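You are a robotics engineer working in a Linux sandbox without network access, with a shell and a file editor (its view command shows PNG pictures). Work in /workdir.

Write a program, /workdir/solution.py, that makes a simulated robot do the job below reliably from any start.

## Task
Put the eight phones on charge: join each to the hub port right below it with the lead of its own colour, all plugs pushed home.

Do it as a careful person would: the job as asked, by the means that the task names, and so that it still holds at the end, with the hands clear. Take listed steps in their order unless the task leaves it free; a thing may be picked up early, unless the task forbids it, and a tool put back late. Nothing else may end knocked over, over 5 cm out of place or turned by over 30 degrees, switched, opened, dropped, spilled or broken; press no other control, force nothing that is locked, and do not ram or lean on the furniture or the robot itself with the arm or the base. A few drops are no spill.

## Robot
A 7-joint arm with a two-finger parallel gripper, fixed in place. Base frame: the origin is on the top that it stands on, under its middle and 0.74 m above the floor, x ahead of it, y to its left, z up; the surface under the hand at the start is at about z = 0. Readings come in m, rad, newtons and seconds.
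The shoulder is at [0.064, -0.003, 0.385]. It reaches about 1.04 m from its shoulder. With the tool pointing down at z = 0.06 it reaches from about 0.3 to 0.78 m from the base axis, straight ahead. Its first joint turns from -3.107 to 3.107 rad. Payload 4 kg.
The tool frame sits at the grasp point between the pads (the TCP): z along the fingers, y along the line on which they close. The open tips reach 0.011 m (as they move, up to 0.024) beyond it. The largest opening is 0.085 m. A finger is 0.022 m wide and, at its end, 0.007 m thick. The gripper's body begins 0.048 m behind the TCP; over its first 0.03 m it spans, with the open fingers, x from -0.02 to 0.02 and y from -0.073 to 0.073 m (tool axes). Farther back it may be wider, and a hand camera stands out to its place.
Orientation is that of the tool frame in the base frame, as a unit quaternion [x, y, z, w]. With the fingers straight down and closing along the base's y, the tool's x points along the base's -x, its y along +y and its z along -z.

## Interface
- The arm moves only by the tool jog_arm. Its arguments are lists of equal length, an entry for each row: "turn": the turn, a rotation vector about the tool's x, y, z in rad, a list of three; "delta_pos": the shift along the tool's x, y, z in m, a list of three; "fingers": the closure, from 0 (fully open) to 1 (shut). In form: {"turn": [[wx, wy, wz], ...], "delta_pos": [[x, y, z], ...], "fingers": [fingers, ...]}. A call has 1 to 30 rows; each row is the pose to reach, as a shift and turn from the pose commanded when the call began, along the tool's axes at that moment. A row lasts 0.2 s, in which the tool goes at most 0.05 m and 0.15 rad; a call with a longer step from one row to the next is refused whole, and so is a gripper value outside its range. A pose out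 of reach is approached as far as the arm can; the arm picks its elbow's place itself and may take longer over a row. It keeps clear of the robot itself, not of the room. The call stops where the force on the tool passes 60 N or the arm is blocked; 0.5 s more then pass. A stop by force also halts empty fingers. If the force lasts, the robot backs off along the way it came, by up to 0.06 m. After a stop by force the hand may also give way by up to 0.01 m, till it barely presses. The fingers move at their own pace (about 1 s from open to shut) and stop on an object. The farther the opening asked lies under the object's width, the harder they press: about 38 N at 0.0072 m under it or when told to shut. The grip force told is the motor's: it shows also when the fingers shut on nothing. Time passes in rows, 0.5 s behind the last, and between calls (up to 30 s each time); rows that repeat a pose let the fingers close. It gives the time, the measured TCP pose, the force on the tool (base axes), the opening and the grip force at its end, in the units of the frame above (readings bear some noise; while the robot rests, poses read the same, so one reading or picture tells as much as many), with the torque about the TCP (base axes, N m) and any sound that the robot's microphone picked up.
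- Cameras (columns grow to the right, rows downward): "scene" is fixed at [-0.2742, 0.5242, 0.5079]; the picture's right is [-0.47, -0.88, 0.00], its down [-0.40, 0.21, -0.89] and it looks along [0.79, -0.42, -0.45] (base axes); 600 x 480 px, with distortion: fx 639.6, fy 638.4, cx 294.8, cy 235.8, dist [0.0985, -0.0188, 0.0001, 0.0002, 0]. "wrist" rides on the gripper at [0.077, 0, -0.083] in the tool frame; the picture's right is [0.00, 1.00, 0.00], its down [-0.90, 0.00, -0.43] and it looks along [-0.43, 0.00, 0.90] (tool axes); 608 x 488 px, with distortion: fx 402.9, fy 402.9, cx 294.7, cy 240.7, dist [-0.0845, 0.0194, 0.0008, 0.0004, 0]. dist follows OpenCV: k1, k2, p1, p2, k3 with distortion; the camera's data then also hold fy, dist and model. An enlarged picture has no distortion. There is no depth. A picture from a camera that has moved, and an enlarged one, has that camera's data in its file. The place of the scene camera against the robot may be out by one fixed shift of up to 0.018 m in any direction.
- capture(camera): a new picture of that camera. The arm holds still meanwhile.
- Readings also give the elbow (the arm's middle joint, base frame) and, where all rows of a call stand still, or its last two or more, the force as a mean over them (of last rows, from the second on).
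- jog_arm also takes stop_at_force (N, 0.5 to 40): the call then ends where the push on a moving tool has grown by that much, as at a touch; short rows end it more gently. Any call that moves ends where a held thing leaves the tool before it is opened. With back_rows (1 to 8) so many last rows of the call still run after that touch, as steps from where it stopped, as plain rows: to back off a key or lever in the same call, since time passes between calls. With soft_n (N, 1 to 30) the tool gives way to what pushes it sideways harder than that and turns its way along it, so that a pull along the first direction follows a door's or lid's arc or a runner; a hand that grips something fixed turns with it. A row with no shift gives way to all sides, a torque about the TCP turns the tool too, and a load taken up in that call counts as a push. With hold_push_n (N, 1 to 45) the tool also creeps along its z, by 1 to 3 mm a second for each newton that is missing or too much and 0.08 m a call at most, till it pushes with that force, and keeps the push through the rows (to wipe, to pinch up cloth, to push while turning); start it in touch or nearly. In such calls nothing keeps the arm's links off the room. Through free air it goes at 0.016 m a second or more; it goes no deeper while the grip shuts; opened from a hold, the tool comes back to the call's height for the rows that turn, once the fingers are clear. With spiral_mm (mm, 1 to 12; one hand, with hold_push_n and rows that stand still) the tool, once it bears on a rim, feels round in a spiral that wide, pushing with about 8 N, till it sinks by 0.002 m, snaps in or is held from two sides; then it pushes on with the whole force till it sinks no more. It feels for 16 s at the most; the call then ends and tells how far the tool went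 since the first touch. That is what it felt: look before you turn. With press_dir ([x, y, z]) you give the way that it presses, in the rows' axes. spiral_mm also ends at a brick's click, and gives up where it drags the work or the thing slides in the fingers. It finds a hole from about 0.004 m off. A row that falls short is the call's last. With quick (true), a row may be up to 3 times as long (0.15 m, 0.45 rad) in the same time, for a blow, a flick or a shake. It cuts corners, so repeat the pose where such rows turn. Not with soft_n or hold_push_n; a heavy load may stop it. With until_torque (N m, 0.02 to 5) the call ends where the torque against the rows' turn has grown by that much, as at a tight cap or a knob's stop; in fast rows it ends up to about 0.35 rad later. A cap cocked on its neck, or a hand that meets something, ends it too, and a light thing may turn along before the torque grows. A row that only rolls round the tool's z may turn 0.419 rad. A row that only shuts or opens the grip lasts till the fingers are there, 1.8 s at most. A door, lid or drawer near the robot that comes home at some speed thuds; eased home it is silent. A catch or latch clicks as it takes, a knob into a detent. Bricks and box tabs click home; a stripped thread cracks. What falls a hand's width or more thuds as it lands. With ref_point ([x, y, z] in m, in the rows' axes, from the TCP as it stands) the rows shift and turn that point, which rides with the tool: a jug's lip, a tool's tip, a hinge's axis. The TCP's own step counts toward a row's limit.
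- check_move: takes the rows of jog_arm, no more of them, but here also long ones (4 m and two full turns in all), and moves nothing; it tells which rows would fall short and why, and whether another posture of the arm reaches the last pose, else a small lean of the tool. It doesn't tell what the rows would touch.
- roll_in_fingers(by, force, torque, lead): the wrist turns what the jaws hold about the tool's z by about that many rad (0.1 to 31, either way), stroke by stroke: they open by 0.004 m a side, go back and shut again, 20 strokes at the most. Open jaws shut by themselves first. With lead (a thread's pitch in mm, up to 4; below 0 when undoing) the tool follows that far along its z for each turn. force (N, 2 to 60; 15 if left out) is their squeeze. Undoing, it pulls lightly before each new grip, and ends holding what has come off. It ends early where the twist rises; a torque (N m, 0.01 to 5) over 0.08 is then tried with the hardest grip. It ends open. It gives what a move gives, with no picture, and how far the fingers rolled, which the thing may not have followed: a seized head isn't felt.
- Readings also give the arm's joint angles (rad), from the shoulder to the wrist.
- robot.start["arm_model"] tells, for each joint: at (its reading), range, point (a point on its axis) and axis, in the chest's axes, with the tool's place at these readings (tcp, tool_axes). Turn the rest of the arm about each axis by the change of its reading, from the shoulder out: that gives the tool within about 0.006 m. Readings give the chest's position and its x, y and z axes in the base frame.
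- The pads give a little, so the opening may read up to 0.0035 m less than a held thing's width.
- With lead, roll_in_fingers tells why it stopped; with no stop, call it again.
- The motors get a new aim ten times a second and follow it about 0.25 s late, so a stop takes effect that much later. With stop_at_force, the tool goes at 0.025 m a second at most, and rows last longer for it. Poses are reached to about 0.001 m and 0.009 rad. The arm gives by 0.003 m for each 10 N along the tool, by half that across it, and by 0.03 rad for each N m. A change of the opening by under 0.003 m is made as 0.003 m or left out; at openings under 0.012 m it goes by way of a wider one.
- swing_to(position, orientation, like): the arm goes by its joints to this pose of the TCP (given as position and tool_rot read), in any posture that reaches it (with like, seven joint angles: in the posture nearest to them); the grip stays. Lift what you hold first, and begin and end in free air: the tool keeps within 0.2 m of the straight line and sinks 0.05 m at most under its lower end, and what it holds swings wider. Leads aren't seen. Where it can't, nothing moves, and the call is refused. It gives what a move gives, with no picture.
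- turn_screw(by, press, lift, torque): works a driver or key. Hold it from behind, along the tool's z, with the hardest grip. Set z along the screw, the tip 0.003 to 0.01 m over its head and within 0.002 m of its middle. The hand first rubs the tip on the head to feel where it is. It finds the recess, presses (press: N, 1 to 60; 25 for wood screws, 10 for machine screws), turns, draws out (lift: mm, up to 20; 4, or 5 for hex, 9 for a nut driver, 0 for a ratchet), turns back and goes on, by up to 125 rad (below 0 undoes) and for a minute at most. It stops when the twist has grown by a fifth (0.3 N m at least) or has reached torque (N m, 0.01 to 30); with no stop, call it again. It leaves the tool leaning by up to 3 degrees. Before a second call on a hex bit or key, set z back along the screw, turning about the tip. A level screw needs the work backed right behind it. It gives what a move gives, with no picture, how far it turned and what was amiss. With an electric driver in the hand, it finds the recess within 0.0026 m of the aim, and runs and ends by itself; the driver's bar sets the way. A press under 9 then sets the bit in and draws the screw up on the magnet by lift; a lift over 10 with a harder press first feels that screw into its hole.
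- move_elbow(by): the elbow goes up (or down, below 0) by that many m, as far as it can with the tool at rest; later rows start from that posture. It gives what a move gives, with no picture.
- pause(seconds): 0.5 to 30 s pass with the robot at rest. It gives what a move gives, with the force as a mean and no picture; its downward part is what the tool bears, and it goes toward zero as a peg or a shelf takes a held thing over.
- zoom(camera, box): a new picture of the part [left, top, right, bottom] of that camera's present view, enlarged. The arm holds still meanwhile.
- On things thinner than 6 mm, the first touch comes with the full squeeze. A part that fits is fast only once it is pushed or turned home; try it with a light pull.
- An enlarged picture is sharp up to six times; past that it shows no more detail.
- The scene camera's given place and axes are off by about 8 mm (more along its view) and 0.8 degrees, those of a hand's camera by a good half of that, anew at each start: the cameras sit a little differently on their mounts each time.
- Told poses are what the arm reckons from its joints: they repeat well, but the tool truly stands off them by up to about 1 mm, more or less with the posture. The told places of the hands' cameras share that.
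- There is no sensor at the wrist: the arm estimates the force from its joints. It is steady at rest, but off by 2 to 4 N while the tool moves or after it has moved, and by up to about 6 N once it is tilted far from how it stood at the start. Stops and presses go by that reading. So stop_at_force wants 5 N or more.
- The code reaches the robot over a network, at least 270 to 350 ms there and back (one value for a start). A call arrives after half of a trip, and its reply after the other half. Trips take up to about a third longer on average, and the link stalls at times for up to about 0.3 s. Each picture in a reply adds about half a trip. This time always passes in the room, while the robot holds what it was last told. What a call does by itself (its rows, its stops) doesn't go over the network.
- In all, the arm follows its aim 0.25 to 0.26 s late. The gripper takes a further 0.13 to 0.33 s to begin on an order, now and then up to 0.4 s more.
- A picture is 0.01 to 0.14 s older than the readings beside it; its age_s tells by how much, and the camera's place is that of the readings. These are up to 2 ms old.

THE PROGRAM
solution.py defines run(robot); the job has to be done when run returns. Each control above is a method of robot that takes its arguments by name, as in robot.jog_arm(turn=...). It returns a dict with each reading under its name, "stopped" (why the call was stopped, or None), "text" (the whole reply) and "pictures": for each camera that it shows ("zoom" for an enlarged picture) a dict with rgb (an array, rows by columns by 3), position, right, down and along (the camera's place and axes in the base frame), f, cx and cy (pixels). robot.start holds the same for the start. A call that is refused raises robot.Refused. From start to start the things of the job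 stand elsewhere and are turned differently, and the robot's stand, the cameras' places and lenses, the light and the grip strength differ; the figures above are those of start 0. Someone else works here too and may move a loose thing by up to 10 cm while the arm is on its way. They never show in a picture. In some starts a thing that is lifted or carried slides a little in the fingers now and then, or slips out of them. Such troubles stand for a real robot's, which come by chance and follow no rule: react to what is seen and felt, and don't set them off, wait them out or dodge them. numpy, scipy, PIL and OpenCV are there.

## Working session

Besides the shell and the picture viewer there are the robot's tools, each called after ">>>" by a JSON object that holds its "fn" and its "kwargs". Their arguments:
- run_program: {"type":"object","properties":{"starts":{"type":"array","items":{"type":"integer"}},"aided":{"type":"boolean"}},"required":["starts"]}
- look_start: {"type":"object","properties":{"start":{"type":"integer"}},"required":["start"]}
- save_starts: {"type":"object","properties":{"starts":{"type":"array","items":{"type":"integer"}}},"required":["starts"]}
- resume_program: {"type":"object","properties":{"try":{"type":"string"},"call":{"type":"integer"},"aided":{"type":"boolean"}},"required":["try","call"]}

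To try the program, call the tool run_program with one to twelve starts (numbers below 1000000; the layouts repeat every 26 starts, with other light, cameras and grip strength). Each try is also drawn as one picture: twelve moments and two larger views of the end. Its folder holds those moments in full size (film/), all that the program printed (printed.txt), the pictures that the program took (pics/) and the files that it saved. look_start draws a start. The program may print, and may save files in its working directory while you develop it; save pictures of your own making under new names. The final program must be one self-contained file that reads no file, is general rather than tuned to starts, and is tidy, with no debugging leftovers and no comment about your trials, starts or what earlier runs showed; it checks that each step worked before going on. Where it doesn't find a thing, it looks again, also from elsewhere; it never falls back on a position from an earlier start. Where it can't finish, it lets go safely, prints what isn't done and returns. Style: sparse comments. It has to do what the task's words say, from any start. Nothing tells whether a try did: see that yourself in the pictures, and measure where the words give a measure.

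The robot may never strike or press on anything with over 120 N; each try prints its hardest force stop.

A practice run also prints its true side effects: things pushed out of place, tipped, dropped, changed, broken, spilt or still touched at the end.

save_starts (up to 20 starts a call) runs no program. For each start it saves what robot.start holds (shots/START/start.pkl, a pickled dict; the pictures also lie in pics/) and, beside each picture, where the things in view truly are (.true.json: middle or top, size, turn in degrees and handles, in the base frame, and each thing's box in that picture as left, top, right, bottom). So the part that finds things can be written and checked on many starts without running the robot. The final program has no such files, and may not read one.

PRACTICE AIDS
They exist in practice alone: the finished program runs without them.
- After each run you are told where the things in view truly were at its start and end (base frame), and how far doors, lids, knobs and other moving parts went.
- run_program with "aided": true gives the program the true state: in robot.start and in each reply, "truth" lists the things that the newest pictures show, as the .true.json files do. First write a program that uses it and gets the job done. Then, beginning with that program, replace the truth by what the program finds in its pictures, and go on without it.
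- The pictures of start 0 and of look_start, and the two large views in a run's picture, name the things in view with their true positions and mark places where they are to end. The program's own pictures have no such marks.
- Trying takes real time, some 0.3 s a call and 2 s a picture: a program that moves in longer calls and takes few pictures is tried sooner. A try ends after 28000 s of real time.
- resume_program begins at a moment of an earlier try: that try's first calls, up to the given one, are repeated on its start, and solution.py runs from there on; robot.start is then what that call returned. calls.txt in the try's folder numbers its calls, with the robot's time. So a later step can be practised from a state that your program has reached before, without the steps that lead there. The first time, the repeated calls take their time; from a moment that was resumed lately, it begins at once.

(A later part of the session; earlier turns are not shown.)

```bash
cd /workdir && cat src/b_bench.py
```

```text
# Finding the rack, and calibrating the camera on its ports and on the fingers

def rack_pattern(points):
    """Brightness of the rack and hub from above (1 or -1; 0 where it is not known)."""
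    x, y = points[..., 0], points[..., 1]
    along = np.abs(x - PITCH * (PORTS - 1) / 2) - PITCH * PORTS / 2
    off_phone = np.abs((x + PITCH / 2) % PITCH - PITCH / 2)
    pattern = np.where((along < 0.025) & (y > -0.035) & (y < 0.21), 1.0, 0.0)
    pattern[(along < 0.004) & (y > -0.022) & (y < 0.19)] = 0
    pattern[(along < 0) & (y > -0.004) & (y < 0.04)] = -1
    pattern[(along < 0) & (y > 0.068) & (y < 0.186)] = 1
    pattern[(along < 0) & (y > 0.081) & (y < 0.175) & (off_phone < 0.025)] = -1
    return pattern


def find_rack(view):
    """Match the rack's pattern in a picture from above. Returns a score and a frame."""
    res, half = 0.005, 64
    ahead = view.axes[:, 2] * (view.origin[2] - 0.085) / -view.axes[2, 2]
    corner = np.append((view.origin + ahead)[:2] - 130 * res, 0.085)
    points = grid(corner, res * X, res * Y, 260, 260)
    value = cv2.GaussianBlur(view.rgb, (0, 0), 1.2).max(2)
    seen = view.clear(points).astype(np.float32)
    image = np.sqrt(view.sample(points, value)) * seen
    middle = np.array([PITCH * (PORTS - 1) / 2, 0.09, 0.0])
    offsets = grid([-half * res, -half * res, 0], res * X, res * Y, 2 * half + 1, 2 * half + 1)

    def total(a, b):
        return cv2.filter2D(a, -1, b, borderType=cv2.BORDER_CONSTANT)

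    def match(yaw):
        pattern = rack_pattern(offsets @ turn_z(yaw) + middle).astype(np.float32)
        known = np.abs(pattern)
        count = total(seen, known) + 1
        mean_image, mean_pattern = total(image, known) / count, total(seen, pattern) / count
        spread = (total(image ** 2, known) / count - mean_image ** 2) * (1 - mean_pattern ** 2)
        score = (total(image, pattern) / count - mean_image * mean_pattern)
        score = score / np.sqrt(np.maximum(spread, 0.5)) * np.minimum(count / known.sum() / 0.8, 1)
        row, column = np.unravel_index(score.argmax(), score.shape)
        return float(score.max()), yaw, points[row, column] * [1, 1, 0]

    best = max((match(yaw) for yaw in np.radians(np.arange(-180, 180, 4))), key=lambda m: m[0])
    score, yaw, centre = max((match(best[1] + d) for d in np.radians(np.arange(-3, 4))),
                             key=lambda m: m[0])
    return score, Frame(centre - turn_z(yaw) @ middle, yaw)


def find_port(view, centre, opening, radius):
    """The dark opening of a port near its expected centre, as a point of that face; or None."""
    res = 0.00025
    half = np.round(np.array(opening) / 2 / res).astype(int)
    rim = (6, 4) if opening == HUB_OPENING else (3, 3)
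    template = np.ones(2 * (half + rim)[::-1] + 1, np.float32)
    template[rim[1]:-rim[1], rim[0]:-rim[0]] = 0
    reach = half + rim + int(radius / res)
    points = grid(centre - res * (reach[0] * X + reach[1] * Z), res * X, res * Z, *(2 * reach + 1))
    sight = centre - view.origin
    if sight[1] < 0.35 * np.linalg.norm(sight) or not view.clear(points[::reach[1], ::reach[0]]).all():
        return None
    patch = view.sample(points).mean(2)
    score = cv2.matchTemplate(patch, cv2.GaussianBlur(template, (0, 0), 1.5), cv2.TM_CCOEFF_NORMED)
    row, column = np.unravel_index(score.argmax(), score.shape)
    if score.max() < 0.65 or not (0 < row < score.shape[0] - 1 and 0 < column < score.shape[1] - 1):
        return None
    shift = [peak(score[row], column), peak(score[:, column], row)] - (np.array(score.shape) - 1) / 2
    return centre + res * (shift[0] * X + shift[1] * Z)


def peak(values, index):
    before, at, after = values[index - 1:index + 2]
    return index + np.clip(0.5 * (before - after) / min(before - 2 * at + after, -1e-9), -0.5, 0.5)


def finger_edges():
    """Points on the open fingers' outline in the tool frame, with edge and outward directions."""
    inner, outer, side, tip = 0.0419, 0.05, 0.0096, 0.0096
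    edges = (([side, inner + 0.002, tip], Y, 0.004, Z),
             ([side, outer, tip - 0.008], Z, 0.006, Y),
             ([0.007 - side, inner, tip], X, 0.011, -Y),
             ([-side, inner, tip - 0.028], Z, 0.022, -Y))
    return np.array([np.array([start + t * along, along, outward]) * [1, mirror, 1]
                     for mirror in (-1, 1) for start, along, length, outward in edges
                     for t in np.linspace(0, length, 6)]).transpose(1, 0, 2)


def outline(view, points, along, outward):
    """Where points on edges fall in the picture, and the edges' outward unit normals there."""
    at, on, out = (view.project(points + 1e-4 * d) for d in (0, along, outward))
    normal = (on - at) @ np.array([[0.0, 1.0], [-1.0, 0.0]])
    normal *= np.sign(((out - at) * normal).sum(1))[:, None] / np.linalg.norm(normal, axis=1)[:, None]
    return at, normal


def read(image, pixels):
    flat = pixels.reshape(-1, pixels.shape[-2], 2).astype(np.float32)
    values = cv2.remap(image, flat, None, cv2.INTER_LINEAR, borderMode=cv2.BORDER_REPLICATE)
    return values.reshape(pixels.shape[:-1] + image.shape[2:]).astype(np.float32)


def find_fingers(pictures):
    """Pixels and normals of the fingers' outline, from pictures with various backgrounds."""
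    image = np.max([p['rgb'].max(2) for p in pictures], 0).astype(np.float32)
    level = np.log(cv2.GaussianBlur(image, (0, 0), 1.5) + 20)
    slopes = np.pad(np.gradient(level)[::-1], ((0, 0), (120, 120), (120, 120)))
    origin, axes = pictures[0]['tool']
    points, along, outward = finger_edges() @ axes.T

    def match(ahead):
        view = View(pictures[0], Frame(), np.array([0, 0, ahead, 0, 0, 0]))
        at, normal = outline(view, origin + points, along, outward)
        score = sum(np.clip(np.tensordot(n, slopes[:, v:v + 161, u:u + 161], 1), -0.1, 0.1)
                    for (u, v), n in zip(np.round(at).astype(int) + 40, normal))
        row, column = np.unravel_index(score.argmax(), score.shape)
        return score.max(), at + [column - 80, row - 80], normal

    _, at, normal = max(map(match, np.arange(-0.018, 0.0181, 0.001)), key=lambda m: m[0])
    steps = np.arange(-5, 5.1, 0.25)
    profile = read(image, at[:, None] + steps[:, None] * normal[:, None])
    slope = ndimage.gaussian_filter1d(profile, 3, order=1, mode='nearest')
    offset = [steps[0] + 0.25 * peak(s, 1 + s[1:-1].argmax()) for s in slope]
    return at + np.array(offset)[:, None] * normal, normal


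def port_places(frame_shift):
    row = np.arange(PORTS)[:, None] * PITCH * X
    return np.vstack([HUB_PORT + row, PHONE_PORT + row + frame_shift])


def calibrate(pictures, frame):
    """Fit the camera's mount and the bench frame. Returns both, and the phones' ports."""
    points = finger_edges()[0]
    fingers, normal = find_fingers(pictures)

    def finger_misfit(state):
        misfit = []
        for picture in pictures:
            origin, axes = picture['tool']
            at = View(picture, Frame(), state[:6]).project(origin + points @ axes.T)
            misfit.append(((at - fingers) * normal).sum(1))
        return np.mean(misfit, 0)

    def misfit(state, sightings):
        bench = Frame(state[6:9], state[9])
        places = port_places(state[10:13])
        ports = [(View(pictures[i], bench, state[:6]).project(places[list(seen)])
                  - np.array(list(seen.values()))).ravel() for i, seen in sightings.items()]
        return np.concatenate(ports + [finger_misfit(state), (state - prior) / spread])

    prior = np.r_[np.zeros(6), frame.origin, frame.yaw, np.zeros(3)]
    spread = np.array([0.02] * 3 + [0.02] * 3 + [0.05, 0.05, 0.001, 0.2] + [0.003] * 3)
    shift = least_squares(lambda s: finger_misfit(np.r_[s, 0, 0, 0]), np.zeros(3), x_scale=0.01).x
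    state = np.r_[shift, prior[3:]]
    for radius, count in ((0.014, PORTS), (0.004, 2 * PORTS), (0.002, 2 * PORTS)):
        places = port_places(state[10:13])
        sightings = {}
        for i, picture in enumerate(pictures):
            view = View(picture, Frame(state[6:9], state[9]), state[:6])
            for k in range(count):
                port = find_port(view, places[k], HUB_OPENING if k < PORTS else PHONE_OPENING, radius)
                if port is not None:
                    sightings.setdefault(i, {})[k] = view.project(port)
        if not sightings:
            return None
        state = least_squares(misfit, state, args=(sightings,), loss='cauchy', f_scale=0.7,
                              x_scale=spread).x
    bench = Frame(state[6:9], state[9])
    places = port_places(state[10:13])
    sideways = [[] for _ in places]
    for i, seen in sightings.items():
        view = View(pictures[i], bench, state[:6])
        for k, pixel in seen.items():
            at = view.project(places[k])
            if np.linalg.norm(pixel - at) < (1.5 if k < PORTS else 4):
                step = view.project(places[k] + 0.001 * X) - at
                sideways[k].append(0.001 * (pixel - at) @ step / (step @ step))
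    note('calib', state, [len(s) for s in sideways], np.array([np.median(s or [0]) for s in sideways]) * 1000, np.abs(finger_misfit(state)).mean(), np.median(np.abs(misfit(state, sightings))))
    if not all(sideways[:PORTS]):
        return None
    places[PORTS:, 0] += [np.median(s) if len(s) > 1 else 0.0 for s in sideways[PORTS:]]
    return state[:6], bench, places[PORTS:]


def phone_colours(views, ports):
    """The colour of each phone's case beside its port."""
    colours = []
    for port in ports:
        points = port + np.outer([-20, -16, -12, -9, 9, 12, 16, 20], 0.001 * X)
        near = sorted(views, key=lambda view: np.linalg.norm(view.origin - port))
        colours.append(np.median([view.sample(points) for view in near if view.clear(points).all()][:3], (0, 1)))
    return colours


def viewing_pose(arm, position, yaw, tilt):
    """The nearest pose within reach, found by drawing the wrist toward or from the shoulder."""
    position, axes = np.array(position, float), tool_axes(yaw, tilt)
    for _ in range(40):
        if arm.stretch(position, axes) < -0.005:
            break
        away = (position - axes[:, 2] * WRIST_TO_TCP - arm.frame.into(SHOULDER)) * [1, 1, 0]
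        distance = np.linalg.norm(away)
        position += away / distance * (0.008 if distance < 0.4 else -0.008)
    return position, axes


def survey(arm):
    """Find the bench and calibrate; leaves the arm in the bench frame."""
    for bearing in (0.35, -0.45, 1.0, -1.1, 0.0):
        arm.use_frame(Frame())
        arm.set_opening(OPENING)
        arm.swing(turn_z(bearing) @ [0.48, 0.0, 0.42], bearing - 0.35, 0.0)
        score, frame = find_rack(arm.look())
        note('rack', score, frame.origin, frame.yaw)
        if score < 0.45 or frame.into(SHOULDER)[1] > 0.05:
            continue
        arm.use_frame(frame)
        arm.move(*viewing_pose(arm, [0.23, 0.02, 0.42], 0.0, -0.15))
        score, better = find_rack(arm.look())
        note('rack', score, better.origin, better.yaw)
        if score < 0.55:
            continue
        arm.use_frame(Frame(frame.out(better.origin), frame.yaw + better.yaw))
        pictures = []
        for x, y, z, yaw, tilt in ((0.04, -0.04, 0.16, 0.0, 0.3), (0.07, 0.02, 0.15, 0.0, 0.35),
                                   (0.18, -0.03, 0.14, 0.45, 0.3), (0.2, 0.02, 0.15, 0.0, 0.4),
                                   (0.3, -0.03, 0.14, -0.45, 0.3), (0.33, 0.02, 0.15, 0.0, 0.45),
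                                   (0.44, 0.01, 0.15, 0.0, 0.5), (0.42, -0.07, 0.12, 0.0, 0.45),
                                   (0.25, -0.2, 0.22, 0.0, 0.1), (0.15, -0.25, 0.25, 0.0, -0.1)):
            arm.move(*viewing_pose(arm, [x, y, z], yaw, tilt))
            pictures.append(arm.look().picture)
        result = calibrate(pictures, arm.frame)
        if result:
            arm.mount_error, bench, phone_ports = result
            arm.calibrated = True
            arm.use_frame(bench)
            return phone_ports, phone_colours([arm.view(p) for p in pictures], phone_ports)
        arm.move(arm.aim * [1, 1, 0] + 0.35 * Z)
    raise Trouble('the rack and its hub were not found')
```

```bash
cd /workdir && cat sm2.py && cat lg.py && cat lx.sh && cat ed.py && sed -n 1,60p runs/034_start208/log.txt | cut -c1-200
```

```text
import re,glob,sys,numpy as np,cv2
R=[]
for run in sys.argv[1:]:
  for f in sorted(glob.glob('runs/%s_start*/log.txt'%run)):
    if '033_start19' in f: continue
    hist={k:'' for k in range(8)}; wide=None; cur=None
    for l in open(f):
        m=re.search(r'park (\d) (\w)',l)
        if m: hist[int(m[1])]+=m[2]
        m=re.search(r'\[(\d+)\|\d+\] close (\d) (\w+) \[(.*?)\] yaw (\S+) pitch (\S+)',l)
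        if m and m[3]=='wide': cur=int(m[2]); wide=(np.array(m[4].split(),float),float(m[5]),float(m[6]))
        elif m and wide: R.append((f[5:-8],cur,hist[cur],wide,np.array(m[4].split(),float)[:2],float(m[5]))); hist[cur]+='H'; wide=None
        m=re.search(r'cannot \(array\(\[(.*?)\]\), (\S+)\)',l)
        if m and wide: R.append((f[5:-8],cur,hist[cur],wide,np.array(m[1].split(','),float)[:2],np.degrees(float(m[2])))); hist[cur]+='H'; wide=None
print(len(R))
im=np.full((520,640,3),255,np.uint8)
for r in R:
    p=np.array([200+r[4][0]*3000,20-r[4][1]*3000]); d=np.array([-np.sin(np.radians(r[5])),-np.cos(np.radians(r[5]))])*14
    col={'':(0,0,0),'l':(0,0,255),'d':(0,160,0),'H':(255,0,0)}[r[2][-1:]]
    cv2.circle(im,tuple(p.astype(int)),2,col,-1); cv2.line(im,tuple(p.astype(int)),tuple((p+d).astype(int)),col,1)
cv2.line(im,(200,20),(200,500),(200,200,200)); cv2.line(im,(0,20),(640,20),(200,200,200))
cv2.imwrite('v/m.jpg',im)
for r in sorted(R,key=lambda r:-r[4][1])[:26]: print(r[0],r[1],r[2],np.round(r[3][0][:2],2),r[3][1:],'->',np.round(r[4],3),round(r[5]))
import sys,glob,re
# brief digest of runs: lg.py [runprefix]
pre=sys.argv[1] if len(sys.argv)>1 else sorted(glob.glob('runs/*'))[-1].split('/')[1][:3]
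for d in sorted(glob.glob('runs/%s_*'%pre),key=lambda d:int(d.split('start')[1])):
    L=open(d+'/log.txt').read().split('\n'); out=[]
    for l in L:
        m=re.match(r'\[(\d+)\|(\d+)\] +(.*)',l)
        if not m:
            if l and not l.startswith(' '): out.append('\n   '+l[:150])
            continue
        c,p,t=m.groups()
        if t.startswith('=== port'): out.append(' |%s:'%t.split()[2])
        elif t.startswith('park'): out.append(' '+t.split()[2][0]+t.split()[1])
        elif t.startswith('!'):
            if "['heard: snap']" in t and 'None' in t: out.append('*')
            elif 'changed by as much' in t: out.append('~')
            else: out.append(' {%s|%s %s}'%(c,p,re.sub(r'jog_arm|stopped in row|None','',t)[1:90].strip()))
        elif t.startswith('SETBACK'): out.append(' <%s|%s %s>'%(c,p,t[10:40]))
        elif t.startswith('before TRUE'):
            v=[float(x) for x in re.findall(r'-?\d+\.?\d*',t)]
            if abs(v[0])>1.5 or abs(v[1])>1.6 or abs(v[2])>1.4 or abs(v[4]-90)>2: out.append(' (%s x%.1f y%.1f z%.1f t%d)'%(p,v[0],v[1],v[2],v[4]))
        elif t.startswith('push 5 '): out.append('.')
        elif t.startswith('EV'): out.append(' [%s|%s %s]'%(c,p,t[3:80]))
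    print(d[5:], re.findall(r'\[(\d+\|\d+)\]',' '.join(L))[-1], ''.join(out))
#!/bin/bash
# lx.sh run from to
awk -F'[[|]' -v a=$2 -v b=$3 '$2+0>=a && $2+0<=b' runs/$1/log.txt | grep -v "shift\|before *$\|before no\|side True" | sed 's/np.float64//g; s/\([0-9]\.[0-9]\)000/\1/g; s/  */ /g' | cut -c1-${4:-150} | awk '$2=="push"{printf "%s/%s ", $4,$5; p=1; next} {if(p)print ""; p=0; print}'
import re
def sub(f,a,b,n=1):
    s=open(f).read(); assert s.count(a)>=1,('missing',a[:60]); assert n==0 or s.count(a)==n,('count',s.count(a),a[:60]); open(f,'w').write(s.replace(a,b))
def between(f,a,b,new):
    s=open(f).read(); i=s.index(a); j=len(s) if b is None else s.index(b,i+1); open(f,'w').write(s[:i]+new+s[j:])
[2|1] rack 0.5406 [0.3092 0.3498 0.    ] 0.0000
[4|2] rack 0.7668 [-0.0676 -0.005   0.    ] 0.0000
[24|12] calib [-0.0041  0.003   0.0104 -0.0065  0.0012  0.001   0.2474  0.3521  0.0006  0.0001 -0.     -0.0002  0.0003] [2, 4, 5, 5, 6, 4, 4, 2, 2, 3, 3, 3, 3, 4, 4, 2] [-0.0243 -0.0965 -0.203   0.097
[24|12] === port 0 43.1000
[24|12] inspect 0 [-1000.0, -1000.0]
[35|17] scan 0:2/0.7 1:2/0.8 2:2/0.8 3:2/0.8 4:2/0.6 5:2/0.7 6:2/0.8 7:2/0.7 map017
[35|17] park 2 drag 7 [ 0.028  -0.2408  0.002 ] [ 0.06 -0.39  0.  ] 0.0000
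[38|18] shift 0.9823 0.0763
[41|18] grip cable 0.0004 tilt 0.20 strain -0.021 [ 0.3999 -0.4001  1.3   ] [0.1331 0.2859 0.0915] [ 0.2  1.1 -0.6  2.4  1.6  0.7 -0.8]
[57|23] scan 0:2/0.7 1:2/0.7 2:2/0.8 3:2/0.8 4:2/0.6 5:2/0.7 6:2/0.8 7:2/0.7 map023
[57|23] park 3 drag 7 [ 0.1448 -0.1608  0.002 ] [ 0.14 -0.39  0.  ] 0.0000
[60|24] shift 0.9440 0.0793
[63|24] grip cable 0.0008 tilt 0.15 strain -0.158 [-0.4     0.1001  0.5   ] [-0.1014  0.2052  0.1259] [ 0.2  1.1 -0.7  1.9  1.2  0.8 -0.3]
[79|29] scan 0:2/0.8 1:2/0.8 2:2/0.8 3:2/0.7 4:2/0.6 5:2/0.7 6:2/0.8 7:2/0.7 map029
[82|31] side True
[82|31] side 1.0692
[84|32] close 0 wide [ 0.0396 -0.0649  0.004 ] yaw -6 pitch -0 score 1.04 
[87|32] grip wide 0.0160 tilt 0.15 strain -0.057 [-0.2001 -0.5     0.1   ] [-0.1651  0.1086  0.3251] [ 0.7  0.9 -0.1  2.3  0.1 -0.1 -2.6]
[92|33] sight [-0.2  0.  -0.3] 0.1511
[94|33] before 
[95|33]   push 5 5.7000 6.5000 False [0.4 0.4] [1.1 1.9]
[96|33]   push 9 9.3000 5.5000 False [0.3 0.3] [ 1.9 -1.3]
[97|33]   push 13 12.4000 3.8000 False [0.1 0.9] [2.1 0.6]
[98|33]   ! jog_arm None ['heard: snap']
[98|33]   push 17 12.0000 -1.1000 True [0.3 0.6] [2.7 2. ]
[99|33]   push 21 16.8000 -1.3000 True [0.3 0.8] [2.  1.2]
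[100|33]   push 25 21.5000 -1.5000 True [0.4 1. ] [4.  1.9]
[105|34] standoff wide 1.0500 0.3900 [-0.25  1.    0.  ] False
[105|34] inspect 0 [-1.0, -1000.0]
[110|37] side True
[110|37] side 1.1068
[112|38] close 0 small [ 0.0831 -0.0798  0.0036] yaw -50 pitch -1 score 1.10 
[115|38] grip small 0.0120 tilt 0.15 strain -0.061 [0.3 0.3 0.7] [-0.1575 -0.278  -0.1781] [ 0.7  0.9 -0.1  2.3 -0.6 -0.2 -2.6]
[118|39] sight [-0.4  0.  -0.2] 0.1475
[120|39] before 
[121|39]   push 5 4.8000 3.8000 False [-0.3  0.4] [0.1 0.4]
[122|39]   push 9 9.4000 1.7000 False [0.  0.8] [ 0.3 -0.9]
[123|39]   ! jog_arm None ['heard: snap']
[123|39]   push 13 9.0000 -1.9000 True [0.4 0.6] [0.2 0.1]
[124|39]   push 17 11.8000 -2.1000 True [0.4 1.1] [0.2 1.5]
[125|39]   push 21 14.9000 -2.3000 True [0.3 0.9] [-1.6  0.8]
[126|39]   push 25 19.0000 -2.7000 True [0.3 1. ] [-0.2  1. ]
[131|40] standoff wide 1.0700 0.4000 [-0.25  1.    0.  ] False
[132|41] standoff small 1.1200 0.4100 [-0.75  1.5   0.  ] False
[132|41] inspect 0 [-1.0, -1.5]
[132|41] === port 1 226.9000
[132|41] inspect 1 [-1000.0, -1000.0]
[144|46] scan 1:2/0.8 2:2/0.8 3:2/0.7 4:2/0.6 5:2/0.7 6:2/0.8 7:2/0.7 map046
[144|46] park 6 drag -8 [ 0.1751 -0.1962  0.002 ] [ 0.24 -0.35  0.  ] 0.0000
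[146|47] shift 0.8582 0.0948
[149|47] grip cable 0.0012 tilt 0.15 strain -0.114 [ 0.1 -0.   1.9] [-0.2349 -0.486   0.1259] [ 0.1  0.9 -0.2  2.1  0.2  0.1 -1.9]
[165|52] scan 1:2/0.8 2:2/0.8 3:2/0.7 4:2/0.6 5:2/0.7 6:2/0.8 7:2/0.7 map052
[168|54] side True
[168|54] side 1.0308
[170|55] close 1 wide [ 0.1866 -0.0606  0.004 ] yaw 0 pitch -0 score 1.04 
[173|55] grip wide 0.0160 tilt 0.15 strain -0.224 [-0.3 -0.1  0.7] [-0.5862 -0.0501  0.3241] [ 0.3  1.  -0.2  1.7  0.2  0.4 -2.2]
[178|56] sight [-0.   0.  -0.6] 0.1481
[180|56] before 
[181|56]   push 5 4.8000 6.3000 False [0.1 0.1] [-0.6 -0.4]
[182|56]   push 9 10.4000 4.3000 False [-0.   0.3] [-0.7  1.2]
```

```bash
cd /workdir && head -40 runs/034_start208/calls.txt | cut -c1-160; du -sh runs; df -h /workdir | tail -1
```

```text
1 13.6 s swing_to
2 13.9 s capture
3 17.9 s jog_arm
4 18.2 s capture
5 23.1 s jog_arm
6 23.4 s capture
7 24.8 s jog_arm
8 25.1 s capture
9 27.6 s jog_arm
10 27.9 s capture
11 29.6 s jog_arm
12 30.0 s capture
13 31.9 s jog_arm
14 32.2 s capture
15 34.1 s jog_arm
16 34.5 s capture
17 36.0 s jog_arm
18 36.3 s capture
19 38.6 s jog_arm
20 39.1 s capture
21 41.3 s jog_arm
22 41.6 s capture
23 43.1 s jog_arm
24 43.4 s capture
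25 47.7 s swing_to
26 48.7 s jog_arm
27 49.0 s capture
28 51.2 s jog_arm
29 51.5 s capture
30 53.5 s jog_arm
31 53.8 s capture
32 55.8 s jog_arm
33 56.1 s capture
34 57.9 s jog_arm
35 58.2 s capture
36 65.2 s jog_arm
37 67.5 s jog_arm
38 67.9 s capture
39 69.8 s jog_arm
40 71.5 s jog_arm
7.6G	runs
/dev/vda        252G  9.1G   73G  12% /
```

```bash
cd /workdir && cat > sm3.py <<'EOF'
import re,glob,sys,numpy as np
R=[]
for run in sys.argv[1:]:
  for f in sorted(glob.glob('runs/%s_start*/log.txt'%run)):
    if '033_start19' in f: continue
    T={int(l.split()[0]):float(l.split()[1]) for l in open(f.replace('log.txt','calls.txt')) if l[0].isdigit()}
    hist={k:'' for k in range(8)}; wide=None; cur=None; t0=t1=None
    for l in open(f):
        m=re.search(r'park (\d) (\w)',l)
        if m: hist[int(m[1])]+=m[2]
        m=re.search(r'\[(\d+)\|\d+\] grip wide',l)
        if m and wide and t0 is None: t0=T[int(m[1])]
        m=re.search(r'\[(\d+)\|\d+\] sight',l)
        if m and wide and t1 is None and t0: t1=T[int(m[1])]
        m=re.search(r'\[(\d+)\|\d+\] close (\d) (\w+) \[(.*?)\] yaw (\S+) pitch (\S+)',l)
        if m and m[3]=='wide': cur=int(m[2]); wide=(np.array(m[4].split(),float),float(m[5]),float(m[6])); t0=t1=None
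        elif m and wide and t1: R.append((f[5:-8],cur,hist[cur],t1-t0,np.array(m[4].split(),float)[:2],float(m[5]))); hist[cur]+='H'; wide=None
        m=re.search(r'cannot \(array\(\[(.*?)\]\), (\S+)\)',l)
        if m and wide and t1: R.append((f[5:-8],cur,hist[cur],t1-t0,np.array(m[1].split(','),float)[:2],np.degrees(float(m[2])))); hist[cur]+='H'; wide=None
print(len(R))
for h in ('','d','l','H'):
    S=[r for r in R if r[2][-1:]==h and r[1]<7]
    for lo,hi in ((0,8),(8,11),(11,13),(13,15),(15,17),(17,19),(19,40)):
        y=np.array([r[5] for r in S if lo<=r[3]<hi])
        if len(y): print(repr(h),lo,hi,len(y),'yaw',np.percentile(y,[0,25,50,75,100]).round())
EOF
python3 sm3.py 032 033 034
```

```text
258
'' 0 8 2 yaw [-38. -31. -24. -18. -11.]
'' 11 13 12 yaw [-60. -52. -49. -38.  -9.]
'' 13 15 85 yaw [-95. -49. -44. -18.  73.]
'' 15 17 4 yaw [-48. -38. -34. -32. -31.]
'd' 11 13 1 yaw [-47. -47. -47. -47. -47.]
'd' 13 15 63 yaw [-67. -46. -42. -34.  77.]
'd' 15 17 6 yaw [-59. -41. -37. -36. -33.]
'l' 13 15 42 yaw [-53. -44. -40. -31.  42.]
'l' 15 17 6 yaw [-55. -43. -38. -27. -12.]
'H' 13 15 1 yaw [-29. -29. -29. -29. -29.]
```

```bash
cd /workdir && python3 sm2.py 032 033 034 | head -20; python3 lg.py 034 | cut -c1-520
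```

```text
258
032_start19 3 l [ 0.2  -0.36] (48.0, -0.0) -> [ 0.004 -0.016] 42
034_start208 7 l [-0.35 -0.18] (18.0, -0.0) -> [ 0.013 -0.017] 26
032_start6 1  [ 0.18 -0.04] (3.0, 0.0) -> [ 0.018 -0.017] 22
034_start230 4  [ 0.1  -0.16] (18.0, -0.0) -> [ 0.    -0.018] 37
033_start21 1  [ 0.18 -0.07] (-12.0, 0.0) -> [ 0.033 -0.021] 7
034_start230 3 ddl [-0.   -0.33] (-39.0, 1.0) -> [ 0.068 -0.021] -28
032_start18 1  [ 0.18 -0.06] (12.0, 0.0) -> [ 0.038 -0.022] 5
033_start25 3 ddl [ 0.04 -0.32] (-3.0, 1.0) -> [ 0.072 -0.023] -33
032_start19 1  [ 0.18 -0.05] (1.0, 1.0) -> [ 0.043 -0.023] 1
033_start8 7 d [-0.05 -0.21] (1.0, 0.0) -> [ 0.035 -0.023] 9
034_start215 2 dl [ 0.15 -0.33] (27.0, 0.0) -> [ 0.054 -0.024] -6
034_start208 7 lHl [-0.2  -0.31] (-29.0, 12.0) -> [ 0.024 -0.024] 16
033_start11 4  [ 0.12 -0.14] (-16.0, 0.0) -> [ 0.048 -0.025] -4
032_start22 1  [ 0.19 -0.05] (15.0, -0.0) -> [ 0.046 -0.026] -1
034_start218 1  [ 0.18 -0.04] (2.0, 0.0) -> [ 0.048 -0.028] -3
033_start5 1  [ 0.18 -0.09] (-12.0, 0.0) -> [ 0.047 -0.03 ] -3
034_start226 5  [ 0.11 -0.18] (6.0, 1.0) -> [ 0.048 -0.03 ] -2
034_start224 1  [ 0.18 -0.04] (8.0, 1.0) -> [ 0.047 -0.031] -9
034_start211 1  [ 0.18 -0.12] (-14.0, -0.0) -> [ 0.051 -0.032] -6
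034_start208 968|274  |0: d2 d3.*.* |1: d6.*.* |2:.*.* |3:.*.* |4: l7 d4.*.* |5:.*.* |6: d6 l6.*.* |7:.* [666|184 cannot (array([ 0.0132, -0.0168,  0.0035]), 0.45)] [666|184 unplug] {671|184 ['heard: pop']}.* <722|200 the plug is no longer there > <731|204 the plug is no longer there > [735|205 unplug] {740|205 ['heard: pop']} l7.* [836|237 cannot (array([ 0.0237, -0.0241,  0.0035]), 0.28)] [836|237 unplug] {841|237 ['heard: pop']}.. [897|249 pull 0.1106] [902|250 press].*.*
034_start211 751|220  |0: d2 d3.*.* |1: l6.*.* |2:.*.* |3: d7.*.* |4:.*.* |5:.* [474|132 cannot (array([-0.0341, -0.0406,  0.0035]), 1.28)] [474|132 unplug] {479|132 ['heard: pop']}~ l5.*.* |6:.*.* |7:.*.*
034_start215 760|218  |0: d2.*.* |1: d3 d6.*.* |2: l2.*.* |3:.*.* |4: d4 d4 l4 d7.*.* |5:.*.* |6: d6.*.* |7:.*.*
034_start217 672|194  |0: d2.*.* |1: d3 d6.*.* |2:.*.* |3: l3.*.* |4: d7.*.* |5:.*.* |6:.*.* |7:.*.*
034_start218 908|286  |0: d0 l2 d3 {138|51 7: the held thing left the tool; the commanded pose is now the measured one ['heard: t} <138|51 stopped in row 7: the held thi>.*.* |1:.* {301|106 9: the held thing left the tool; the commanded pose is now the measured one []} <301|106 stopped in row 9: the held thi>.* |2: d6 l2...*.* |3: d4 l7.*.* |4: l6.*.* |5:.*.* |6:.*.* |7:.*.*
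034_start221 772|223  |0: d0 l2.*.* |1: d3.*.* |2: d6 l2.*.* |3:.* {377|107 9: the held thing left the tool; the commanded pose is now the measured one []} <377|107 stopped in row 9: the held thi>.* |4: d7.*.* |5:.*.* |6: d6 d6.*.* |7: d7.*.*
034_start224 708|200  |0: l2 d3.*.* |1: d6.*.* |2:.*.* |3: d7.*.* |4:.*.* |5: d5.*.* |6: d6.*.* |7:.*...*
034_start226 767|221  |0: l2 d3.*.* |1: d6.*.* |2:.*.* |3: l3 l3.*.* |4: d4 l4.*.* |5: d7 {552|154 5: the held thing left the tool; the commanded pose is now the measured one []} <552|154 stopped in row 5: the held thi>.*.* |6:.*.* |7:.*.*
034_start227 826|248  |0: d0 d3.*.* |1: d3 d6.*.* |2: l3.*.* |3:.*.* |4: d4 d7 d4.*.* |5:.*.* |6:.*.* |7: d7 d7.*.*
034_start230 892|262  |0: d0 l2 d3.*.* |1: l6.*.* |2:.*.* |3: d3 l3 {373|107 10: the held thing left the tool; the commanded pose is now the measured one ['heard:} <373|107 stopped in row 10: the held th>.*.* |4: d7.* [500|141 cannot (array([ 0.    , -0.0175,  0.0035]), 0.65)] [500|141 unplug] <504|141 the plug is not square in the > l4 {550|159 5: the held thing left the tool; the commanded pose is now the measured one []} <550|159 stopped in row 5: the held thi> l4 {593|177 ['heard: pop']}.*.* |5:.*.* |6:.*.* |7:
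034_start231 732|211  |0: d0 l2 d3.*.* |1: d6.* {225|67 9: the held thing left the tool; the commanded pose is now the measured one []} <225|67 stopped in row 9: the held thi>.* |2:.*.* |3: d7 d3 l3.*.* |4:.*.* |5:.*.* |6:.*.* |7:.*.*
034_start232 647|188  |0: d2 d3.*.* |1:.*.* |2: d6.*.* |3:.*.* |4: d7.*.* |5:.*.* |6:.*.* |7:.*.*
```

```bash
cd /workdir && ./lx.sh 034_start230 480 640 170; cat sh.py | head -20
```

```text
[480|138] grip wide 0.0158 tilt 0.15 strain -0.087 [0.6017 0.999 1.9 ] [0.1482 0.0862 0.3738] [ 0.1 1.2 -0.3 1. 0.2 0.9 -1.6]
[485|139] sight None 0.1536
6.3/6.4 9.3/5.0 13.6/3.9 
[492|139] ! jog_arm None ['heard: snap']
14.1/-0.8 20.6/-1.0 
[498|140] standoff wide 0.8300 0.4700 [-0.75 1. 0. ] False
[498|140] inspect 4 [-1.0, -1000.0]
[500|141] EV cannot (array([ 0. , -0.0175, 0.0035]), 0.65)
[500|141] EV unplug
[504|141] grip wide 0.0023 tilt 0.15 strain -0.148 [-4.608 -4.592 8.2 ] [-0.8695 -2.1076 3.0743] [ 0.4 1.1 -0.2 1.4 0.1 0.7 -2.1]
[504|141] SETBACK 4 the plug is not square in the fingers 
[506|141] inspect 4 [-1000.0, -1000.0]
[518|146] scan 4:1/0.7 5:2/0.8 6:2/0.8 7:2/0.8 map146
[542|158] scan 4:1/0.7 5:2/0.8 6:2/0.8 7:2/0.8 map158
[542|158] park 4 lift 7 [ 0.312 -0.0995 0.002 ] [ 0.24 -0.41 0. ] 0.0
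[548|159] grip cable 0.0020 tilt 0.15 strain -0.103 [-0.1993 0.4003 -0.6 ] [ 0.3383 -0.336 0.2743] [ 0.2 1.3 -0.8 1.1 1. 1.2 0.6]
[550|159] ! jog_arm stopped in row 5: the held thing left the tool; the commanded pose is now the measured one []
[550|159] SETBACK 4 stopped in row 5: the held thing left the tool; the commanded pose is now the measured one 
[552|159] inspect 4 [-1000.0, -1000.0]
[563|164] scan 4:1/0.7 5:2/0.8 6:2/0.8 7:2/0.8 map164
[587|176] scan 4:1/0.7 5:2/0.8 6:2/0.8 7:2/0.8 map176
[587|176] park 4 lift 0 [ 0.3437 -0.0901 0.002 ] [ 0.24 -0.41 0. ] 0.0
[592|177] grip cable 0.0023 tilt 0.15 strain -0.037 [-0.2972 1.6005 0.5 ] [-0.3521 -0.6203 -0.1257] [ 0.2 1.4 -0.6 0.7 0.5 1.3 -0.7]
[593|177] ! jog_arm None ['heard: pop']
[610|182] scan 4:2/0.8 5:2/0.8 6:2/0.8 7:2/0.8 map182
[613|184] side 1.0298
[615|185] close 4 wide [-0.0692 -0.3073 0.004 ] yaw -4 pitch 0 score 1.05 
[618|185] grip wide 0.0158 tilt 0.15 strain -0.165 [0.3024 1.3995 2.1 ] [ 0.6418 -0.1471 0.3321] [-0.2 1. -0.2 1.9 0.1 0.3 -1.7]
[623|186] sight [ 0.3 0. -0.1] 0.1550
4.9/6.7 8.7/5.0 13.3/4.0 
[629|186] ! jog_arm None ['heard: snap']
11.4/-0.8 17.2/-1.0 21.9/-1.2 
[636|187] standoff wide 0.9500 0.4200 [-0.5 1. 0. ] False
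[636|187] inspect 4 [-1.0, -1000.0]
import sys
from dv import *
cols=int(sys.argv[1]); w=int(sys.argv[2]); ims=[]
for f in sys.argv[3:]:
    im=bgr(P(f)['rgb']) if f.endswith('.pkl') else cv2.imread(f)
    cv2.putText(im,f.split('/')[-1][:-4],(5,22),0,.8,(255,0,255),2); ims.append(im)
mont(ims,'v/m.jpg',cols,w,int(w*ims[0].shape[0]/ims[0].shape[1]))
```

```bash
cd /workdir && python3 sh.py 3 500 runs/034_start230/p139.pkl runs/034_start230/p140.pkl runs/034_start230/p141.pkl runs/034_start230/p159.pkl runs/034_start230/p177.pkl runs/034_start230/map158.jpg
```

```text
(no output)
```

View /workdir/v/m.jpg

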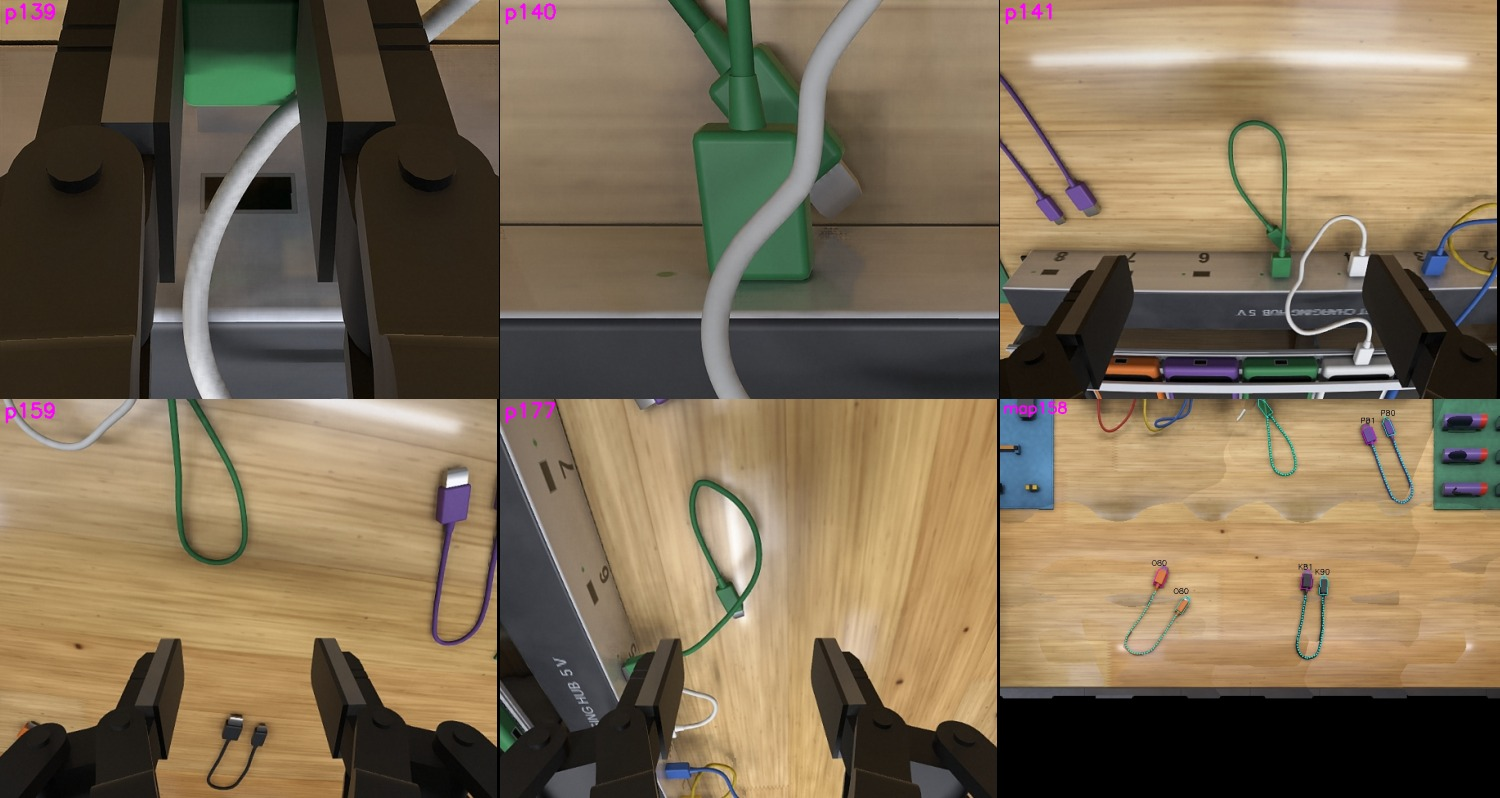

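```bash
cd /workdir && for r in 032_start19 032_start6 034_start211 034_start208; do echo == $r; grep -n "cannot\|unplug\|park\|close\|SETBACK\|=== port" runs/$r/log.txt | sed 's/TRUE.*//; s/  */ /g' | awk '/cannot/{c=9} c>0{print; c--}' | cut -d: -f2- | cut -c1-110; done; grep -c "sight None" runs/03[34]_*/log.txt | awk -F: '{s+=$2} END{print s}'; grep -h "sight" runs/03[34]_*/log.txt | wc -l
```

```text
== 032_start19
[371|111] EV cannot (array([ 0.0041, -0.0156, 0.0035]), 0.73)
[371|111] EV unplug
[385|112] SETBACK 3 the plug is not square in the fingers 
[393|113] SETBACK 3 the plug is not square in the fingers 
[401|114] SETBACK 3 the plug is not square in the fingers 
[405|115] EV unplug
[409|115] SETBACK 3 the plug is not square in the fingers 
[413|116] EV unplug
[417|116] SETBACK 3 the plug is not square in the fingers 
== 032_start6
[173|55] EV cannot (array([ 0.0181, -0.0174, 0.0035]), 0.39)
[173|55] EV unplug
[195|61] park 1 lift 4 [ 0.1272 -0.1272 0.002 ] [ 0.28 -0.41 0. ] 0.0000
[224|70] close 1 wide [ 0.2494 -0.2819 0.0059] yaw -29 pitch 10 score 1.02 
[253|77] close 1 small [ 0.0463 -0.0456 0.0037] yaw -5 pitch 1 score 1.08 
[274|81] === port 2 487.3000
[286|86] park 6 drag 5 [ 0.237 -0.2237 0.002 ] [ 0.28 -0.37 0. ] 0.0000
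[313|95] close 2 wide [-0.1008 -0.2881 0.0042] yaw 13 pitch 1 score 0.98 
[341|102] close 2 small [ 0.0818 -0.078 0.0037] yaw -46 pitch 1 score 1.15 
== 034_start211
[474|132] EV cannot (array([-0.0341, -0.0406, 0.0035]), 1.28)
[474|132] EV unplug
[524|152] park 5 lift 9 [ 0.3956 -0.1231 0.002 ] [ 0.24 -0.23 0. ] 0.0000
[553|161] close 5 wide [-0.0611 -0.1054 0.0056] yaw -34 pitch 9 score 1.03 
[580|167] close 5 small [ 0.0569 -0.0614 0.0035] yaw -14 pitch -0 score 1.05 
[600|170] === port 6 971.6000
[617|178] close 6 wide [-0.1355 -0.3173 0.004 ] yaw 22 pitch -0 score 1.11 
[645|184] close 6 small [ 0.0847 -0.0757 0.0036] yaw -52 pitch -1 score 1.11 
[664|187] === port 7 1071.4000
== 034_start208
[666|184] EV cannot (array([ 0.0132, -0.0168, 0.0035]), 0.45)
[666|184] EV unplug
[697|195] close 7 wide [ 0.008 -0.0713 0.0056] yaw 5 pitch 9 score 0.98 
[722|200] SETBACK 7 the plug is no longer there 
[731|204] SETBACK 7 the plug is no longer there 
[735|205] EV unplug
[785|225] park 7 lift 6 [ 0.515 -0.1713 0.002 ] [ 0.24 -0.43 0. ] 0.0000
[814|234] close 7 wide [-0.1989 -0.3128 0.0063] yaw -29 pitch 12 score 0.99 
[836|237] EV cannot (array([ 0.0237, -0.0241, 0.0035]), 0.28)
[836|237] EV unplug
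[867|248] close 7 wide [ 0.0073 -0.071 0.0073] yaw 3 pitch 16 score 0.93 
[925|255] close 7 small [ 0.0629 -0.0526 0.0035] yaw -21 pitch -0 score 0.88 
5
421
```

```bash
cd /workdir && cat st.py | head -30; python3 st.py 034; python3 st.py 033
```

```text
import sys,glob,re,numpy as np
# standoff + sight statistics
np.set_printoptions(precision=2,suppress=True,linewidth=200)
for d in sorted(glob.glob('runs/%s_*'%sys.argv[1]),key=lambda d:int(d.split('start')[1])):
    S={'wide':[], 'small':[]}; sg=[]; k=0; odd=[]; kind=''
    for l in open(d+'/log.txt'):
        m=re.match(r'\[(\d+)\|(\d+)\] +(\S+) *(.*)',l)
        if not m: continue
        w=re.sub(r'[\[\]]',' ',m[4]).split()
        if m[3]=='===': k=w[1]
        if m[3]=='grip': kind=w[0][0]
        if m[3]=='standoff':
            s=float(w[1]); y=-float(w[4])
            if s<0.75 or y>0.6 or w[-1]=='True': odd.append('%s:%s%.2f/%.1f%s'%(m[2],w[0][0],s,y,'G' if w[-1]=='True' else ''))
            else: S[w[0]].append((s,float(w[3]),y))
        if m[3]=='sight': sg.append('%s%s'%(k,kind)+('-' if w[0]=='None' else '(%s,%s)'%(w[0],w[2])))
    print(d[9:],*['%s y %.1f..%.1f'%(n,np.array(v)[:,2].min(),np.array(v)[:,2].max()) for n,v in S.items() if v],' '.join(odd))
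    if len(sys.argv)>2: print('    ',' '.join(sg))
start208 wide y -1.2..-0.2 small y -1.5..-0.5 185:w0.35/7.0 206:w0.28/-0.0 238:w0.29/0.2 250:w0.99/5.0 258:s0.65/-0.8 260:s0.64/-0.8
start211 wide y -1.2..-0.0 small y -1.2..-0.5 133:w0.28/7.0 204:s0.66/-0.8 206:s0.67/-1.0
start215 wide y -1.2..0.2 small y -1.0..-0.2 202:s0.65/-0.2 204:s0.66/-0.5
start217 wide y -1.0..0.2 small y -1.0..-0.5 178:s0.67/-0.0 180:s0.67/-0.0
start218 wide y -1.2..-0.0 small y -1.2..-1.0 270:s0.68/-0.8 272:s0.66/-1.0
start221 wide y -1.2..-0.0 small y -1.2..-0.2 207:s0.64/-0.5 209:s0.66/-0.2
start224 wide y -1.5..-0.2 small y -1.5..-1.0 184:s0.67/-0.5 186:s0.67/-1.2
start226 wide y -1.0..-0.2 small y -1.2..-0.5 205:s0.64/-1.0 207:s0.65/-1.0
start227 wide y -1.2..-0.2 small y -1.0..-0.5 232:s0.64/-0.0 234:s0.64/-0.0
start230 wide y -1.0..-0.0 small y -1.2..-0.5 238:w0.98/1.5 246:s0.65/-0.8 248:s0.65/-0.8
start231 wide y -1.5..-0.0 small y -1.2..-0.8 195:s0.65/-1.8 197:s0.65/-0.5
start232 wide y -1.2..-0.0 small y -1.2..-0.8 172:s0.65/-0.8 174:s0.64/-0.8
start1 wide y -1.2..-0.0 small y -1.0..-0.8 200:s0.66/-1.0 202:s0.68/-1.0
start2 wide y -1.5..-0.2 small y -1.2..-0.8 218:s0.64/-1.0 220:s0.64/-0.8
start4 wide y -1.0..0.2 small y -1.2..-1.0 196:s0.63/-0.8 198:s0.64/-0.8
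start5 wide y -1.2..0.2 small y -1.2..-0.5 212:s0.65/-1.2 214:s0.64/-1.0
start8 wide y -1.2..-0.0 small y -1.5..-0.8 172:s0.49/5.2G 268:s0.64/-1.0 270:s0.64/-1.0
start11 wide y -1.5..-0.0 small y -1.2..-0.5 194:s0.64/-1.8 196:s0.65/-1.8
start12 wide y -1.2..-0.0 small y -1.2..-0.5 224:w0.42/7.8 249:s0.67/-0.5 251:s0.67/-0.5
start19 wide y -1.5..0.2 small y -1.2..-0.2 212:s0.46/5.0G 214:w0.42/8.2 234:w0.46/8.2 261:w0.43/8.2 272:w0.40/8.5 306:w0.38/8.2 317:w1.01/2.8 320:w0.40/8.2 339:w0.39/8.2 366:w0.39/8.5 385:w0.39/8.2 396:w1.02/1.2 399:w0.39/8.5 418:w0.40/8.0 437:w0.41/8.2 452:w0.39/8.2 471:w0.38/8.2 484:w0.35/8.0 503:w0.34/8.5 505:s0.35/-1.0G 523:w0.36/7.8 575:w0.37/8.0 597:w0.39/8.8 625:w0.39/7.8 647:w0.40/7.8 666:w0.37/8.5 679:w0.34/8.2 698:w0.40/8.5 709:w1.04/1.2 712:w0.36/8.0 737:w0.39/2.2 768:w0.36/8.2 779:w1.04/1.0 782:w0.38/8.5 801:w0.40/8.5
start20 wide y -1.2..0.2 small y -1.0..-0.2 200:s0.66/-0.8 202:s0.66/-0.8
start21 wide y -1.2..0.2 small y -1.2..-0.8 79:w1.17/4.5 189:s0.66/-1.0 191:s0.65/-0.8
start23 wide y -1.5..-0.2 small y -1.2..-0.5 186:w0.80/4.8 194:w1.00/1.2 195:s0.48/5.0G 198:w0.39/7.2 231:s0.68/-0.8 233:s0.67/-0.8
start25 wide y -1.2..-0.0 small y -1.2..-0.2 212:s0.62/-1.0 214:s0.63/-1.8
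```

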